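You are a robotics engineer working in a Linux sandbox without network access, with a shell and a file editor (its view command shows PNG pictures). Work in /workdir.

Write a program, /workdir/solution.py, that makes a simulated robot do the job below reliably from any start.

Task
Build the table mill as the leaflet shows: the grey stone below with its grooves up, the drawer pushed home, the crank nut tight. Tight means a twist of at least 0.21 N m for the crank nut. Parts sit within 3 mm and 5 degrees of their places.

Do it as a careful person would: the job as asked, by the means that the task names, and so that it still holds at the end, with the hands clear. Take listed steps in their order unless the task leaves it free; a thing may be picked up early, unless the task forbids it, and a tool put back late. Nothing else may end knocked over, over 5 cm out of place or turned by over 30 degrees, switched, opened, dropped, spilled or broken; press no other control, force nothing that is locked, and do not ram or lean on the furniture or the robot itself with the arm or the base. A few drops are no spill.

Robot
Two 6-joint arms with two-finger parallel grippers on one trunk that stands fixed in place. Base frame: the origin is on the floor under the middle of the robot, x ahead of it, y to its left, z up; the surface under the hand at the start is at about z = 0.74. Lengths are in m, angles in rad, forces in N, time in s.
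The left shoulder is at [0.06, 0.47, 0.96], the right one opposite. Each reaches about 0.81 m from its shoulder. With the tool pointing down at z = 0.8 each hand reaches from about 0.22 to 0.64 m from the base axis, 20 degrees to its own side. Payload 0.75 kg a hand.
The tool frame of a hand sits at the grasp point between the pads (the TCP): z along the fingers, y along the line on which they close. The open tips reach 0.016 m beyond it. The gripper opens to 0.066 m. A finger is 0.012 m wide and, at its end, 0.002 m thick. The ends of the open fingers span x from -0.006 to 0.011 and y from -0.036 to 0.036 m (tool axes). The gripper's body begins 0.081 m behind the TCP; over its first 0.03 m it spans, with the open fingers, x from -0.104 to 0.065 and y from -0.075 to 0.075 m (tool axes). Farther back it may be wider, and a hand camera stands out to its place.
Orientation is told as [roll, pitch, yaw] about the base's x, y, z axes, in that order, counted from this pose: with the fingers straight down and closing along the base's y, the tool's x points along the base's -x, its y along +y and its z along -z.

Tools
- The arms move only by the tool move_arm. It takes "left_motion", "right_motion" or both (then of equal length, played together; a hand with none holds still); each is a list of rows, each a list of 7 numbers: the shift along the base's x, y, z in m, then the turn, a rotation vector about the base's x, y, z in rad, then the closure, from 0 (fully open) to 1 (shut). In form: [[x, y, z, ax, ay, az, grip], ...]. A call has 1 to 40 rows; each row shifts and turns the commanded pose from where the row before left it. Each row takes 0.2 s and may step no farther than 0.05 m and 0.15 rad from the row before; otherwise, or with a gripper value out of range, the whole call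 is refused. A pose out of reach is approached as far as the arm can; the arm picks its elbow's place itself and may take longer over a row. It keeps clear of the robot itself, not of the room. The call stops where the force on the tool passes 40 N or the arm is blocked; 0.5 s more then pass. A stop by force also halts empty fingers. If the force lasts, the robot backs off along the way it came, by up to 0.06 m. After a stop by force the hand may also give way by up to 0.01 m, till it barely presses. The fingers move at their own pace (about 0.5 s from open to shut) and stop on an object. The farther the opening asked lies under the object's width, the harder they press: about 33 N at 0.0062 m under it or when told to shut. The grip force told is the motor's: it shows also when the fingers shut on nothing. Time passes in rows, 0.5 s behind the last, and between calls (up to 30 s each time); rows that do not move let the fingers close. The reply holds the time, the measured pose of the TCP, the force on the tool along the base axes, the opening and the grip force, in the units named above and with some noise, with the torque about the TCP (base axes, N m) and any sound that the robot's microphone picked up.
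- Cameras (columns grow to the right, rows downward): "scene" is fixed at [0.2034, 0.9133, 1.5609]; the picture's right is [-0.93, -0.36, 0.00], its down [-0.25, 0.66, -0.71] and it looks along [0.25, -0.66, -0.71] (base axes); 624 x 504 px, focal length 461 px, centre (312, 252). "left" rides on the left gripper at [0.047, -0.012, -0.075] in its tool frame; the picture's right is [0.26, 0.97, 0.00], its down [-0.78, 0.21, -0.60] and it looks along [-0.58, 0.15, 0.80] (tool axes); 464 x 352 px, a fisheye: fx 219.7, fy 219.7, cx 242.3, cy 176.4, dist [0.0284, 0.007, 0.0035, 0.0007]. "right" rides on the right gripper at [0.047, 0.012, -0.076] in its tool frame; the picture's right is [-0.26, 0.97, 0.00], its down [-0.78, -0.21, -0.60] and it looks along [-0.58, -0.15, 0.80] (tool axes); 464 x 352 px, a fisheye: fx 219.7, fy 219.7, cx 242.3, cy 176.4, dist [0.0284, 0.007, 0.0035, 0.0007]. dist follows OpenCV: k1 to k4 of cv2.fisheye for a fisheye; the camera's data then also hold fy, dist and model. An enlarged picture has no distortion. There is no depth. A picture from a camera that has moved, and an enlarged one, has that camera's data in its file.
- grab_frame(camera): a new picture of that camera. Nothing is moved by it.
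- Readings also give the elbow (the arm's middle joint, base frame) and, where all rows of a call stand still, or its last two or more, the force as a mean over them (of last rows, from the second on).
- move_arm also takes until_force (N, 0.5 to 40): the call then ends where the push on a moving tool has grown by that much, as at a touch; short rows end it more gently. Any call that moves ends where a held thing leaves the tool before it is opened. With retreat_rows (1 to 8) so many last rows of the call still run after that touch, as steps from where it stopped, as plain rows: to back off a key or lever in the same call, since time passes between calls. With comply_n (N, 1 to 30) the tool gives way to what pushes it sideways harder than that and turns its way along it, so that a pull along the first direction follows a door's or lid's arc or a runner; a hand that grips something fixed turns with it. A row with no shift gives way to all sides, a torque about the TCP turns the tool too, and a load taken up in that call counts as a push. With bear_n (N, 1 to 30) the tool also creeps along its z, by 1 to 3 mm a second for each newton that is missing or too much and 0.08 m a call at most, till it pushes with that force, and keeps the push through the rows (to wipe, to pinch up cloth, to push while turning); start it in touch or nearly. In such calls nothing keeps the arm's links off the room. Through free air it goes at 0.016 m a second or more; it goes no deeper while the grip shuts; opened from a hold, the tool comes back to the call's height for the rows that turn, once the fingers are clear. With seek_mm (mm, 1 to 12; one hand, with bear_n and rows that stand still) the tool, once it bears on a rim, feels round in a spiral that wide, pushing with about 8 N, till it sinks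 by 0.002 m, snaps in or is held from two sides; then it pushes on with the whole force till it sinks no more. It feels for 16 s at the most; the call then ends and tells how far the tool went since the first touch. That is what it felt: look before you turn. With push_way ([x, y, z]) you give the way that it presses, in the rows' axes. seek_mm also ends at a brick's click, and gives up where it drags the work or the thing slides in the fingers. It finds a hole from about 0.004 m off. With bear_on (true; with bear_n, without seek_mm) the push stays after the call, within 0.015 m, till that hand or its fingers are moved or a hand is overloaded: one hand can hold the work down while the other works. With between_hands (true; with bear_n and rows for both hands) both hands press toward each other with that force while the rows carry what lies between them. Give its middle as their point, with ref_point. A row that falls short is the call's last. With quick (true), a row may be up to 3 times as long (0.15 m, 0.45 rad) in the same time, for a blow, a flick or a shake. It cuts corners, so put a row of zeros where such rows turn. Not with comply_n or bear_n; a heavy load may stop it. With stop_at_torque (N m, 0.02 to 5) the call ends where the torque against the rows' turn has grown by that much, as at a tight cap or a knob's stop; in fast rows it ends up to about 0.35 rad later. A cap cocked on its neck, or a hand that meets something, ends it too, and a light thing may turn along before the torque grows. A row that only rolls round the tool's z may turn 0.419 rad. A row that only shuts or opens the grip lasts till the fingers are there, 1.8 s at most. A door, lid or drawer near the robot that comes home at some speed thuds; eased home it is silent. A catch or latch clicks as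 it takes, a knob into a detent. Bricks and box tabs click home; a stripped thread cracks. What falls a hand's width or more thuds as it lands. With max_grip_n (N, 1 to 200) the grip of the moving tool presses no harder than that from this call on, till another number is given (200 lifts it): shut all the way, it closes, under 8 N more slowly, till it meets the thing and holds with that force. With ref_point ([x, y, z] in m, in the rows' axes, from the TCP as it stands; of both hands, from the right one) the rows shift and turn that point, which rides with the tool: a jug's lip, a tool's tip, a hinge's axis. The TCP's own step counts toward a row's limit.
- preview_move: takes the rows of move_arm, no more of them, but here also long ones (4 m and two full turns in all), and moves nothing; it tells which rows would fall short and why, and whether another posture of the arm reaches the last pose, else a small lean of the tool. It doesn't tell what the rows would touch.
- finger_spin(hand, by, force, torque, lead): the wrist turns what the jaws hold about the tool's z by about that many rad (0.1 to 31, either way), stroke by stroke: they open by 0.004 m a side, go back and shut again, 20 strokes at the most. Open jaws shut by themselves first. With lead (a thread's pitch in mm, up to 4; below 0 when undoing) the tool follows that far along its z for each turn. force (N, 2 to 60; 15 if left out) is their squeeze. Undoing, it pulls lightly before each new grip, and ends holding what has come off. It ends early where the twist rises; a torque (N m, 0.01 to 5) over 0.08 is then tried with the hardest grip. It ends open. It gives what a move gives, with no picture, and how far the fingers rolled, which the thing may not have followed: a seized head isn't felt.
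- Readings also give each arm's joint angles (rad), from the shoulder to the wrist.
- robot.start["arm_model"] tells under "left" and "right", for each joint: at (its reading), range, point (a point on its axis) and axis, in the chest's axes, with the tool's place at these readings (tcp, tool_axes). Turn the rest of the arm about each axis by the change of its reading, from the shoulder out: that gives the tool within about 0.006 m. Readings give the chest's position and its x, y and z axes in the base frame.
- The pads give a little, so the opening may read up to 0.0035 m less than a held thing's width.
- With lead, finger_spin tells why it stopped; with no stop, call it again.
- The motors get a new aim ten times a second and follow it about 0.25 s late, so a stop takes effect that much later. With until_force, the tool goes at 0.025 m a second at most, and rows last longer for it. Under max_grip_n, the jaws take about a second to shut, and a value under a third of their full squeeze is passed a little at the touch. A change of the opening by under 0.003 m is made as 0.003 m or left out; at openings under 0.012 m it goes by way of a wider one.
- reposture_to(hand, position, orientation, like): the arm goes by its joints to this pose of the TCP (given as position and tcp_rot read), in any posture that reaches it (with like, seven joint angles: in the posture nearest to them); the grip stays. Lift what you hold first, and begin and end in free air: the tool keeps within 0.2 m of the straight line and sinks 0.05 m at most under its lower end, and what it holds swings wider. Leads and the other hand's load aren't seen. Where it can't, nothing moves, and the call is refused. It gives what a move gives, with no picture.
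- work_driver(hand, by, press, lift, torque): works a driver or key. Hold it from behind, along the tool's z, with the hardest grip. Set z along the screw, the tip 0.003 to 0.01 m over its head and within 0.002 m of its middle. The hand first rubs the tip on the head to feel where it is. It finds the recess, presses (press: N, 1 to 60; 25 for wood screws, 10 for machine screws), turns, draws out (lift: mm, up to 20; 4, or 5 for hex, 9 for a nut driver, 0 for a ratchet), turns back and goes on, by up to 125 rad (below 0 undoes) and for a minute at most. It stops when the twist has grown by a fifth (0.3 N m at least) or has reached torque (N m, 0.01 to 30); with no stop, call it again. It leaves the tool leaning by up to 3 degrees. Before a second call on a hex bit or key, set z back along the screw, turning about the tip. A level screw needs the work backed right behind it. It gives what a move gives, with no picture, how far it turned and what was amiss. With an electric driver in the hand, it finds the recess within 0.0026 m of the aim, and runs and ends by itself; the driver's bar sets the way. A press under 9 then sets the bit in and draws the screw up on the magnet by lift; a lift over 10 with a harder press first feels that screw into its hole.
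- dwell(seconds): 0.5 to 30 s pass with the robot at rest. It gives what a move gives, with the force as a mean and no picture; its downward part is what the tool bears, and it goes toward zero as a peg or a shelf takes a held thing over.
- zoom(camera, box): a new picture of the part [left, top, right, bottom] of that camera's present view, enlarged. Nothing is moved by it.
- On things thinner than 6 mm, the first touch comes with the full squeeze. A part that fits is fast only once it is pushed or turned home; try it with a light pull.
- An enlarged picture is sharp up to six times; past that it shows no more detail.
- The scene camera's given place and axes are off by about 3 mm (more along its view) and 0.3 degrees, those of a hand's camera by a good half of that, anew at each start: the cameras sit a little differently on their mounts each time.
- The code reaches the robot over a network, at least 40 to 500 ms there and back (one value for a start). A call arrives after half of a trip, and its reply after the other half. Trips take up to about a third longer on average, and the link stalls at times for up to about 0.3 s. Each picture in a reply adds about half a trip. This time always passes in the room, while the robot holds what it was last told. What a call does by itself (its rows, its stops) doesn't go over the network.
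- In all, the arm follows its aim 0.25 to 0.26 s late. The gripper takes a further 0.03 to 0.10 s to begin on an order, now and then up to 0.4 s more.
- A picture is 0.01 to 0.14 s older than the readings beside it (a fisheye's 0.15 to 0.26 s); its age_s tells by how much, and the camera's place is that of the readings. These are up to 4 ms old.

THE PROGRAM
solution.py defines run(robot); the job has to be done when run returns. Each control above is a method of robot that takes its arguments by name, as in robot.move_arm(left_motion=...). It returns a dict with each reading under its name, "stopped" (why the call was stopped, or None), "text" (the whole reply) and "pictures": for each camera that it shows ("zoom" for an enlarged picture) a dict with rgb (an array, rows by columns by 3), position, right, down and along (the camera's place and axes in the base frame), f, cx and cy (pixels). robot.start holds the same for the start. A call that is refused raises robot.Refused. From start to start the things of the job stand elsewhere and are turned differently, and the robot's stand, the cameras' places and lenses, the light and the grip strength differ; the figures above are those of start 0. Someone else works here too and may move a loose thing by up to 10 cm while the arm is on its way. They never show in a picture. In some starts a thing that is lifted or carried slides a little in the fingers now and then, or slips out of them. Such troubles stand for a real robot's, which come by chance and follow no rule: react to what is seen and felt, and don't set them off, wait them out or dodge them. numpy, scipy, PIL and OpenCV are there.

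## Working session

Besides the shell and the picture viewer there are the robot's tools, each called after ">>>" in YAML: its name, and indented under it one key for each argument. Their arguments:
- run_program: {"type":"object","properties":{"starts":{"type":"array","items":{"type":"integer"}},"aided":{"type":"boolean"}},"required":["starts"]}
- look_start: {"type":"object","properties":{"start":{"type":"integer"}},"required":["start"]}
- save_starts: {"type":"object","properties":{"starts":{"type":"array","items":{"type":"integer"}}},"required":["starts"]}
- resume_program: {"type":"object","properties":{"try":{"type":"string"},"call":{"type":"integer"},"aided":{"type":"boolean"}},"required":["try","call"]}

Start 0 reads:
t: 0.0
left_position: [0.3584, 0.215, 1.0459]
left_tcp_rot: [0.01, 0.018, -0.003]
left_wrist_force: [0.6, -0.3, -0.2]
left_ft_torque: [-0.01, 0.0, -0.01]
left_width: 0.0659
left_gripper_force: 0.0
left_joint angles: [0.705, 0.126, 0.0, 1.461, 0.003, 1.576, 0.7]
left_elbow: [0.1329, 0.4071, 1.2501]
right_position: [0.344, -0.0769, 1.0363]
right_tcp_rot: [-0.019, 0.014, 0.007]
right_wrist_force: [0.5, 1.1, -0.4]
right_ft_torque: [0.04, -0.01, -0.01]
right_width: 0.0659
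right_gripper_force: 0.1
right_joint angles: [0.944, 0.483, 0.0, 0.958, 0.0, 1.723, 0.937]
right_elbow: [0.173, -0.3139, 1.1981]
chest position: [-0.0001, 0.0, 0.9599]
chest axes: [[1.0, 0.0, 0.0], [0.0, 1.0, 0.0], [0.0, 0.0, 1.0]]
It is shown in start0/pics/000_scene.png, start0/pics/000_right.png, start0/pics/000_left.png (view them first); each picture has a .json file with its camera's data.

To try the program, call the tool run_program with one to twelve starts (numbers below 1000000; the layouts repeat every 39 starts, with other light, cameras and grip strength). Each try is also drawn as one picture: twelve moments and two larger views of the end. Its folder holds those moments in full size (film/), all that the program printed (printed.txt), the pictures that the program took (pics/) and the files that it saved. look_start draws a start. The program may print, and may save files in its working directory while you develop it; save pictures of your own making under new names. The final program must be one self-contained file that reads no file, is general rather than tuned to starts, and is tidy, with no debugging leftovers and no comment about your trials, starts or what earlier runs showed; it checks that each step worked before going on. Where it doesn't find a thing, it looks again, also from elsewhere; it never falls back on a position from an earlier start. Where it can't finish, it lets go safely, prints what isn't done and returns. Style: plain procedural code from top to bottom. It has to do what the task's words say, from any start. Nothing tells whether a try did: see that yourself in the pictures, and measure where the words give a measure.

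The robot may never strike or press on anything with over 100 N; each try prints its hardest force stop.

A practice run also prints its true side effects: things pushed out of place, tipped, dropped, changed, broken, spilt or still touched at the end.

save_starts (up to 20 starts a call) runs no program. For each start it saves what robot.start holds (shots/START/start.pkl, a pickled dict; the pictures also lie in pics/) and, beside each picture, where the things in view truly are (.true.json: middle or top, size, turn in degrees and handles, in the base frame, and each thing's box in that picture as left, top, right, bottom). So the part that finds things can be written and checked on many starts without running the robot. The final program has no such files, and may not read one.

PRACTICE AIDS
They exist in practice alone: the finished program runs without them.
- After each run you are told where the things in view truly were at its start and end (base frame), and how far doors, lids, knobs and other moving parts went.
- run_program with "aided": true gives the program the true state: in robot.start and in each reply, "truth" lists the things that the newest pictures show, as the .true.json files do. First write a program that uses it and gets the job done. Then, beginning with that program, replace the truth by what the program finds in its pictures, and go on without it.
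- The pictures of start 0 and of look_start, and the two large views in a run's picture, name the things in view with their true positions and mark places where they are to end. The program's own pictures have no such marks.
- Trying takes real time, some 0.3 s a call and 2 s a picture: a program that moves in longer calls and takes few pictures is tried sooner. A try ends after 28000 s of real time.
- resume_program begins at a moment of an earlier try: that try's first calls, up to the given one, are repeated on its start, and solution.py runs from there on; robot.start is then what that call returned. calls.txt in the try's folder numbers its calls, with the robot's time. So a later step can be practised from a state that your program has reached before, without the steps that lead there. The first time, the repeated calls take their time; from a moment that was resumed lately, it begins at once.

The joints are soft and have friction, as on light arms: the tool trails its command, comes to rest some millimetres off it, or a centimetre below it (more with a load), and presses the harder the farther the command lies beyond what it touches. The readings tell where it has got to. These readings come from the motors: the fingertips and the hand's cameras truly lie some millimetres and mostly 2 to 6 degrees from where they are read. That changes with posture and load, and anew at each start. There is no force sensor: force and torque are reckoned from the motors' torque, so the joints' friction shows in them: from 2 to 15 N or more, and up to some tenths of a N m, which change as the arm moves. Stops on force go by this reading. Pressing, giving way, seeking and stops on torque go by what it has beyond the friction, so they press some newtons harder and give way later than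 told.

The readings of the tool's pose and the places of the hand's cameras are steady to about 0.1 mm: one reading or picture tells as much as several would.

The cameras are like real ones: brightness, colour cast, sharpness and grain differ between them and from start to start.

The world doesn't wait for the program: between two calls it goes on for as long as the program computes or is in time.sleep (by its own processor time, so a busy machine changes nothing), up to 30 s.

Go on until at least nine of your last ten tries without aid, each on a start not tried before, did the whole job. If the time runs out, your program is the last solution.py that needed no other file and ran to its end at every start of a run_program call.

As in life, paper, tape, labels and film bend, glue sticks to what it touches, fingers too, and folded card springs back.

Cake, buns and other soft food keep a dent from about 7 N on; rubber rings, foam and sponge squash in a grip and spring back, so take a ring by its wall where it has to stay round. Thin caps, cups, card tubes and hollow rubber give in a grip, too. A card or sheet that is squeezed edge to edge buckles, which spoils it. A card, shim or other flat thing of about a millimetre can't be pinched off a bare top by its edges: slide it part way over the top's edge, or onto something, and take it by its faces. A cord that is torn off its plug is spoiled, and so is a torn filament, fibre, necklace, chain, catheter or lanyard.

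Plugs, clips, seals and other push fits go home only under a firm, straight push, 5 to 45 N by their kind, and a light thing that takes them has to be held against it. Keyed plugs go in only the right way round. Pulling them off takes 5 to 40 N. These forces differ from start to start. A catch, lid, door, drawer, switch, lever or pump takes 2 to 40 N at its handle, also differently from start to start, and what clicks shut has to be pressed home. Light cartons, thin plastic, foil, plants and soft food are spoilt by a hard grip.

```bash
cd /workdir; ls -laR . | head -50; cat start0/pics/*.json; nproc; free -g; python3 -V; pip list 2>/dev/null
```

```text
.:
total 16
drwxr-xr-x  4 agent agent 4096 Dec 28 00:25 .
drwxr-xr-x 22 root  root  4096 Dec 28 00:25 ..
drwxr-xr-x  2 agent agent 4096 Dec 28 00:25 pics
drwxr-xr-x  3 agent agent 4096 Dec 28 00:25 start0

./pics:
total 8
drwxr-xr-x 2 agent agent 4096 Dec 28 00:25 .
drwxr-xr-x 4 agent agent 4096 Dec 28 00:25 ..

./start0:
total 12
drwxr-xr-x 3 agent agent 4096 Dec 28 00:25 .
drwxr-xr-x 4 agent agent 4096 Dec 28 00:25 ..
drwxr-xr-x 2 agent agent 4096 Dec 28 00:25 pics

./start0/pics:
total 1088
drwxr-xr-x 2 agent agent   4096 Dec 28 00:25 .
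drwxr-xr-x 3 agent agent   4096 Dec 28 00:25 ..
-rw-r--r-- 1 agent agent    271 Jan  1  1970 000_left.json
-rw-r--r-- 1 agent agent 280983 Jan  1  1970 000_left.png
-rw-r--r-- 1 agent agent    271 Jan  1  1970 000_right.json
-rw-r--r-- 1 agent agent 243602 Jan  1  1970 000_right.png
-rw-r--r-- 1 agent agent    198 Jan  1  1970 000_scene.json
-rw-r--r-- 1 agent agent 562377 Jan  1  1970 000_scene.png
{"position": [0.3134, 0.2016, 1.1224], "right": [-0.2516, 0.9677, 0.0141], "down": [0.7872, 0.1962, 0.5845], "along": [0.563, 0.1583, -0.8113], "f": 219.7, "cx": 242.3, "cy": 176.4, "fy": 219.7, "dist": [0.0284, 0.007, 0.0035, 0.0007], "model": "fisheye", "age_s": 0.233}{"position": [0.297, -0.0631, 1.1118], "right": [0.2499, 0.968, -0.023], "down": [0.7856, -0.1888, 0.5893], "along": [0.566, -0.1653, -0.8076], "f": 219.7, "cx": 242.3, "cy": 176.4, "fy": 219.7, "dist": [0.0284, 0.007, 0.0035, 0.0007], "model": "fisheye", "age_s": 0.197}{"position": [0.2034, 0.9133, 1.5609], "right": [-0.933, -0.3599, 0.0], "down": [-0.2548, 0.6606, -0.7061], "along": [0.2541, -0.6588, -0.7081], "f": 461.0, "cx": 312.0, "cy": 252.0, "age_s": 0.078}2
               total        used        free      shared  buff/cache   available
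Mem:               3           0           3           0           0           3
Swap:              0           0           0
Python 3.13.15
```

View /workdir/start0/pics/000_scene.png

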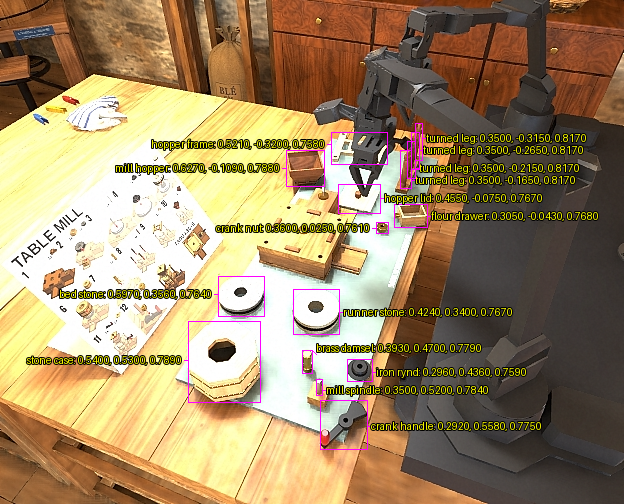

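View /workdir/start0/pics/000_right.png

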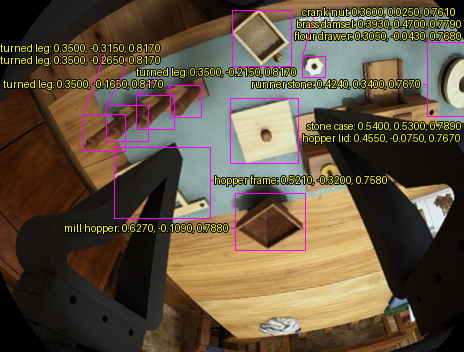

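View /workdir/start0/pics/000_left.png

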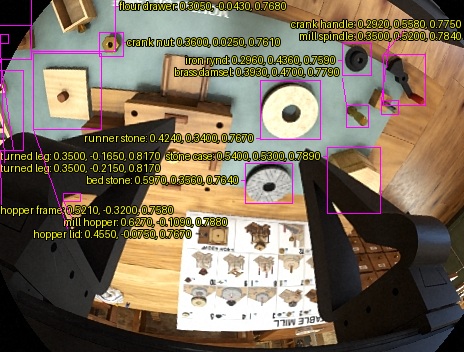

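>>> save_starts:
  starts: [0,1,2,3,4,5,6,7,8,9,10,11,12,13,14,15,16,17,18,19]

```text
shots/0: start.pkl, pics/000_scene.true.json, pics/000_right.true.json, pics/000_left.true.json
shots/1: start.pkl, pics/000_scene.true.json, pics/000_right.true.json, pics/000_left.true.json
shots/2: start.pkl, pics/000_scene.true.json, pics/000_right.true.json, pics/000_left.true.json
shots/3: start.pkl, pics/000_scene.true.json, pics/000_right.true.json, pics/000_left.true.json
shots/4: start.pkl, pics/000_scene.true.json, pics/000_right.true.json, pics/000_left.true.json
shots/5: start.pkl, pics/000_scene.true.json, pics/000_right.true.json, pics/000_left.true.json
shots/6: start.pkl, pics/000_scene.true.json, pics/000_right.true.json, pics/000_left.true.json
shots/7: start.pkl, pics/000_scene.true.json, pics/000_right.true.json, pics/000_left.true.json
shots/8: start.pkl, pics/000_scene.true.json, pics/000_right.true.json, pics/000_left.true.json
shots/9: start.pkl, pics/000_scene.true.json, pics/000_right.true.json, pics/000_left.true.json
shots/10: start.pkl, pics/000_scene.true.json, pics/000_right.true.json, pics/000_left.true.json
shots/11: start.pkl, pics/000_scene.true.json, pics/000_right.true.json, pics/000_left.true.json
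shots/12: start.pkl, pics/000_scene.true.json, pics/000_right.true.json, pics/000_left.true.json
shots/13: start.pkl, pics/000_scene.true.json, pics/000_right.true.json, pics/000_left.true.json
shots/14: start.pkl, pics/000_scene.true.json, pics/000_right.true.json, pics/000_left.true.json
shots/15: start.pkl, pics/000_scene.true.json, pics/000_right.true.json, pics/000_left.true.json
shots/16: start.pkl, pics/000_scene.true.json, pics/000_right.true.json, pics/000_left.true.json
shots/17: start.pkl, pics/000_scene.true.json, pics/000_right.true.json, pics/000_left.true.json
shots/18: start.pkl, pics/000_scene.true.json, pics/000_right.true.json, pics/000_left.true.json
shots/19: start.pkl, pics/000_scene.true.json, pics/000_right.true.json, pics/000_left.true.json
```

>>> look_start:
  start: 1

```text
t: 0.0
left_position: [0.288, 0.2069, 1.1145]
left_tcp_rot: [0.014, 0.014, -0.002]
left_wrist_force: [0.1, 0.5, 0.6]
left_ft_torque: [-0.01, -0.01, -0.02]
left_width: 0.066
left_gripper_force: 0.1
left_joint angles: [0.855, -0.007, 0.0, 1.398, 0.002, 1.772, 0.853]
left_elbow: [0.0969, 0.427, 1.2602]
right_position: [0.3492, -0.0358, 0.982]
right_tcp_rot: [-0.019, 0.014, 0.008]
right_wrist_force: [0.4, 0.1, 0.5]
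right_ft_torque: [-0.06, 0.02, 0.04]
right_width: 0.066
right_gripper_force: 0.1
right_joint angles: [0.983, 0.641, 0.0, 0.874, 0.002, 1.651, 0.974]
right_elbow: [0.1859, -0.2808, 1.165]
chest position: [-0.0001, 0.0001, 0.9598]
chest axes: [[1.0, 0.0004, 0.0], [-0.0004, 1.0, 0.0], [0.0, 0.0, 1.0]]
pictures: runs/002_start1/pics/000_scene.png, runs/002_start1/pics/000_right.png, runs/002_start1/pics/000_left.png
```

```bash
cd /workdir; cat shots/0/pics/000_scene.true.json; echo; ls -R shots/0 runs; python3 -c "
import pickle
d=pickle.load(open('shots/0/start.pkl','rb'))
for k,v in d.items():
    if k!='pictures': print(k,':',v)
    else:
        for c,p in v.items(): print(c,{a:(b.shape if hasattr(b,'shape') else b) for a,b in p.items()})
"; python3 -c "import cv2,scipy,numpy,PIL;print(cv2.__version__,scipy.__version__,numpy.__version__,PIL.__version__)"; python3 -c "import torch" ; python3 -c "import matplotlib"; python3 -c "import sklearn"; python3 -c "import numba"; which gcc g++ cc
```

```text
{"time_s": 0.0, "things": [{"name": "flour drawer", "centre": [0.305, -0.043, 0.768], "size": [0.052, 0.078, 0.032], "yaw": 116.0, "tilt": 0, "foot_top_z": [0.752, 0.784], "box": [394, 204, 427, 227]}, {"name": "bed stone", "centre": [0.597, 0.356, 0.764], "size": [0.1, 0.1, 0.024], "yaw": -52.0, "tilt": 0, "foot_top_z": [0.752, 0.776], "box": [218, 276, 264, 316]}, {"name": "mill spindle", "centre": [0.35, 0.52, 0.784], "size": [0.01, 0.01, 0.064], "yaw": -90.0, "tilt": 0, "foot_top_z": [0.752, 0.816], "box": [316, 379, 322, 395]}, {"name": "iron rynd", "centre": [0.296, 0.436, 0.759], "size": [0.048, 0.048, 0.014], "yaw": 98.0, "tilt": 0, "foot_top_z": [0.752, 0.766], "box": [347, 359, 372, 381]}, {"name": "runner stone", "centre": [0.424, 0.34, 0.767], "size": [0.1, 0.1,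 0.03], "yaw": 158.0, "tilt": 0, "foot_top_z": [0.752, 0.782], "box": [293, 289, 339, 334]}, {"name": "stone case", "centre": [0.54, 0.53, 0.789], "size": [0.126, 0.126, 0.074], "yaw": -103.0, "tilt": 0, "foot_top_z": [0.752, 0.826], "box": [188, 321, 260, 402]}, {"name": "brass damsel", "centre": [0.393, 0.47, 0.779], "size": [0.019, 0.019, 0.055], "yaw": 149.0, "tilt": 0, "foot_top_z": [0.752, 0.807], "box": [302, 350, 312, 373]}, {"name": "turned leg", "centre": [0.35, -0.165, 0.817], "size": [0.018, 0.018, 0.13], "yaw": -90.0, "tilt": 0, "foot_top_z": [0.752, 0.882], "box": [400, 150, 411, 188]}, {"name": "turned leg", "centre": [0.35, -0.215, 0.817], "size": [0.018, 0.018, 0.13], "yaw": -90.0, "tilt": 0, "foot_top_z": [0.752, 0.882], "box": [407, 141, 415, 178]}, {"name": "turned leg", "centre": [0.35, -0.265, 0.817], "size": [0.018, 0.018, 0.13], "yaw": -90.0, "tilt": 0, "foot_top_z": [0.752, 0.882], "box": [411, 132, 419, 169]}, {"name": "turned leg", "centre": [0.35, -0.315, 0.817], "size": [0.018, 0.018, 0.13], "yaw": -90.0, "tilt": 0, "foot_top_z": [0.752, 0.882], "box": [415, 123, 422, 160]}, {"name": "hopper frame", "centre": [0.521, -0.32, 0.758], "size": [0.158, 0.16, 0.012], "yaw": 8.0, "tilt": 0, "foot_top_z": [0.752, 0.764], "box": [331, 132, 387, 164]}, {"name": "mill hopper", "centre": [0.627, -0.109, 0.788], "size": [0.096, 0.096, 0.072], "yaw": -151.0, "tilt": 0, "foot_top_z": [0.752, 0.824], "box": [286, 150, 324, 186]}, {"name": "hopper lid", "centre": [0.455, -0.075, 0.767], "size": [0.098, 0.098, 0.031], "yaw": -90.0, "tilt": 0, "foot_top_z": [0.752, 0.783], "box": [338, 184, 380, 213]}, {"name": "crank handle", "centre": [0.292, 0.558, 0.775], "size": [0.105, 0.038, 0.046], "yaw": 65.0, "tilt": 0, "foot_top_z": [0.752, 0.798], "box": [320, 400,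 367, 449]}, {"name": "crank nut", "centre": [0.36, 0.025, 0.761], "size": [0.03, 0.026, 0.018], "yaw": -90.0, "tilt": 0, "foot_top_z": [0.752, 0.77], "box": [376, 222, 388, 233]}]}
runs:
002_start1

runs/002_start1:
pics

runs/002_start1/pics:
000_left.json
000_left.png
000_right.json
000_right.png
000_scene.json
000_scene.png

shots/0:
pics
start.pkl

shots/0/pics:
000_left.json
000_left.png
000_left.true.json
000_right.json
000_right.png
000_right.true.json
000_scene.json
000_scene.png
000_scene.true.json
stopped : None
text : t: 0.0
left_position: [0.3584, 0.215, 1.0459]
left_tcp_rot: [0.01, 0.018, -0.003]
left_wrist_force: [0.6, -0.3, -0.2]
left_ft_torque: [-0.01, 0.0, -0.01]
left_width: 0.0659
left_gripper_force: 0.0
left_joint angles: [0.705, 0.126, 0.0, 1.461, 0.003, 1.576, 0.7]
left_elbow: [0.1329, 0.4071, 1.2501]
right_position: [0.344, -0.0769, 1.0363]
right_tcp_rot: [-0.019, 0.014, 0.007]
right_wrist_force: [0.5, 1.1, -0.4]
right_ft_torque: [0.04, -0.01, -0.01]
right_width: 0.0659
right_gripper_force: 0.1
right_joint angles: [0.944, 0.483, 0.0, 0.958, 0.0, 1.723, 0.937]
right_elbow: [0.173, -0.3139, 1.1981]
chest position: [-0.0001, 0.0, 0.9599]
chest axes: [[1.0, 0.0, 0.0], [0.0, 1.0, 0.0], [0.0, 0.0, 1.0]]
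t : 0.0
left_position : [0.3584, 0.215, 1.0459]
left_tcp_rot : [0.01, 0.018, -0.003]
left_wrist_force : [0.6, -0.3, -0.2]
left_ft_torque : [-0.01, 0.0, -0.01]
left_width : 0.0659
left_gripper_force : 0.0
left_joint angles : [0.705, 0.126, 0.0, 1.461, 0.003, 1.576, 0.7]
left_elbow : [0.1329, 0.4071, 1.2501]
right_position : [0.344, -0.0769, 1.0363]
right_tcp_rot : [-0.019, 0.014, 0.007]
right_wrist_force : [0.5, 1.1, -0.4]
right_ft_torque : [0.04, -0.01, -0.01]
right_width : 0.0659
right_gripper_force : 0.1
right_joint angles : [0.944, 0.483, 0.0, 0.958, 0.0, 1.723, 0.937]
right_elbow : [0.173, -0.3139, 1.1981]
chest position : [-0.0001, 0.0, 0.9599]
chest axes : [[1.0, 0.0, 0.0], [0.0, 1.0, 0.0], [0.0, 0.0, 1.0]]
scene {'position': (3,), 'right': (3,), 'down': (3,), 'along': (3,), 'f': 461.0, 'cx': 312.0, 'cy': 252.0, 'age_s': 0.078, 'rgb': (504, 624, 3)}
right {'position': (3,), 'right': (3,), 'down': (3,), 'along': (3,), 'f': 219.7, 'cx': 242.3, 'cy': 176.4, 'fy': 219.7, 'dist': (4,), 'model': 'fisheye', 'age_s': 0.197, 'rgb': (352, 464, 3)}
left {'position': (3,), 'right': (3,), 'down': (3,), 'along': (3,), 'f': 219.7, 'cx': 242.3, 'cy': 176.4, 'fy': 219.7, 'dist': (4,), 'model': 'fisheye', 'age_s': 0.233, 'rgb': (352, 464, 3)}
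arm_model : {'left': {'at': [0.70564, 0.12514, 0.0, 1.46136, 0.00367, 1.57551, 0.70075], 'range': [[-3.05433, 3.05433], [-1.81514, 1.22173], [0.0, 0.0], [0.03491, 3.10669], [-3.05433, 3.05433], [-1.8326, 2.19911], [-3.05433, 3.05433]], 'point': [[0.06, 0.47, -0.048], [0.06, 0.47, 0.0], [0.06, 0.47, 0.0], [0.1335, 0.4074, 0.2902], [0.2857, 0.2777, 0.2871], [0.3618, 0.2128, 0.2855], [0.3599, 0.2139, 0.1808]], 'axis': [[0.0, 0.0, -1.0], [0.6485, 0.7612, 0.0], [0.0, 0.0, 0.0], [0.6485, 0.7612, 0.0], [-0.7611, 0.6485, 0.0158], [0.6485, 0.7612, -0.0037], [0.018, -0.0104, 0.9998]], 'slides': [False, False, False, False, False, False, False], 'tcp': [0.3583, 0.2149, 0.0858], 'tool_axes': [[-0.9998, 0.0041, 0.0172], [0.0043, 0.9999, 0.0104], [-0.0172, 0.0104, -0.9998]]}, 'right': {'at': [0.9451, 0.48415, 0.0, 0.95853, 0.00035, 1.72334, 0.93777], 'range': [[-3.05433, 3.05433], [-1.81514, 1.22173], [0.0, 0.0], [0.03491, 3.10669], [-3.05433, 3.05433], [-1.8326, 2.19911], [-3.05433, 3.05433]], 'point': [[0.06, -0.47, -0.0481], [0.06, -0.47, 0.0], [0.06, -0.47, 0.0], [0.1726, -0.3141, 0.2378], [0.2888, -0.1533, 0.2633], [0.3469, -0.0729, 0.2761], [0.3454, -0.075, 0.1714]], 'axis': [[0.0, 0.0, 1.0], [-0.8106, 0.5857, 0.0], [0.0, 0.0, 0.0], [-0.8106, 0.5857, 0.0], [0.5809, 0.8039, 0.1277], [-0.8106, 0.5856, 0.0004], [-0.0147, -0.0197, -0.9997]], 'slides': [False, False, False, False, False, False, False], 'tcp': [0.3441, -0.0768, 0.0764], 'tool_axes': [[-0.9999, -0.0064, 0.014], [-0.0067, 0.9998, -0.0196], [-0.0139, -0.0197, -0.9997]]}}
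4.12.0 1.16.1 2.3.5 12.3.0Traceback (most recent call last):
  File "<string>", line 1, in <module>
    import torch
ModuleNotFoundError: No module named 'torch'
Traceback (most recent call last):
  File "<string>", line 1, in <module>
    import matplotlib
ModuleNotFoundError: No module named 'matplotlib'
Traceback (most recent call last):
  File "<string>", line 1, in <module>
    import sklearn
ModuleNotFoundError: No module named 'sklearn'
Traceback (most recent call last):
  File "<string>", line 1, in <module>
    import numba
ModuleNotFoundError: No module named 'numba'
which: no gcc in (/usr/local/sbin:/usr/local/bin:/usr/sbin:/usr/bin:/sbin:/bin)
which: no g++ in (/usr/local/sbin:/usr/local/bin:/usr/sbin:/usr/bin:/sbin:/bin)
which: no cc in (/usr/local/sbin:/usr/local/bin:/usr/sbin:/usr/bin:/sbin:/bin)
```

View /workdir/runs/002_start1/pics/000_scene.png

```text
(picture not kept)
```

>>> save_starts:
  starts: [20,21,22,23,24,25,26,27,28,29,30,31,32,33,34,35,36,37,38,39]

```text
shots/20: start.pkl, pics/000_scene.true.json, pics/000_right.true.json, pics/000_left.true.json
shots/21: start.pkl, pics/000_scene.true.json, pics/000_right.true.json, pics/000_left.true.json
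shots/22: start.pkl, pics/000_scene.true.json, pics/000_right.true.json, pics/000_left.true.json
shots/23: start.pkl, pics/000_scene.true.json, pics/000_right.true.json, pics/000_left.true.json
shots/24: start.pkl, pics/000_scene.true.json, pics/000_right.true.json, pics/000_left.true.json
shots/25: start.pkl, pics/000_scene.true.json, pics/000_right.true.json, pics/000_left.true.json
shots/26: start.pkl, pics/000_scene.true.json, pics/000_right.true.json, pics/000_left.true.json
shots/27: start.pkl, pics/000_scene.true.json, pics/000_right.true.json, pics/000_left.true.json
shots/28: start.pkl, pics/000_scene.true.json, pics/000_right.true.json, pics/000_left.true.json
shots/29: start.pkl, pics/000_scene.true.json, pics/000_right.true.json, pics/000_left.true.json
shots/30: start.pkl, pics/000_scene.true.json, pics/000_right.true.json, pics/000_left.true.json
shots/31: start.pkl, pics/000_scene.true.json, pics/000_right.true.json, pics/000_left.true.json
shots/32: start.pkl, pics/000_scene.true.json, pics/000_right.true.json, pics/000_left.true.json
shots/33: start.pkl, pics/000_scene.true.json, pics/000_right.true.json, pics/000_left.true.json
shots/34: start.pkl, pics/000_scene.true.json, pics/000_right.true.json, pics/000_left.true.json
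shots/35: start.pkl, pics/000_scene.true.json, pics/000_right.true.json, pics/000_left.true.json
shots/36: start.pkl, pics/000_scene.true.json, pics/000_right.true.json, pics/000_left.true.json
shots/37: start.pkl, pics/000_scene.true.json, pics/000_right.true.json, pics/000_left.true.json
shots/38: start.pkl, pics/000_scene.true.json, pics/000_right.true.json, pics/000_left.true.json
shots/39: start.pkl, pics/000_scene.true.json, pics/000_right.true.json, pics/000_left.true.json
```

```bash
cd /workdir; mkdir -p tmp; cat > tmp/mont.py <<'E'
import pickle,numpy as np,cv2,sys
from PIL import Image
for k in range(3):
    ims=[]
    for s in range(k*6,k*6+6):
        d=pickle.load(open(f'shots/{s}/start.pkl','rb'))
        im=d['scene']['rgb'].copy() if 'scene' in d else d['pictures']['scene']['rgb'].copy()
        cv2.putText(im,str(s),(5,25),0,1,(255,0,0),2)
        ims.append(im)
    Image.fromarray(np.vstack([np.hstack(ims[:3]),np.hstack(ims[3:])])).save(f'tmp/m{k}.png')
E
python3 -c "
import pickle
d=pickle.load(open('shots/0/start.pkl','rb'));print(d.keys())"; python3 tmp/mont.py
```

```text
dict_keys(['stopped', 'text', 't', 'left_position', 'left_tcp_rot', 'left_wrist_force', 'left_ft_torque', 'left_width', 'left_gripper_force', 'left_joint angles', 'left_elbow', 'right_position', 'right_tcp_rot', 'right_wrist_force', 'right_ft_torque', 'right_width', 'right_gripper_force', 'right_joint angles', 'right_elbow', 'chest position', 'chest axes', 'pictures', 'arm_model'])
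```

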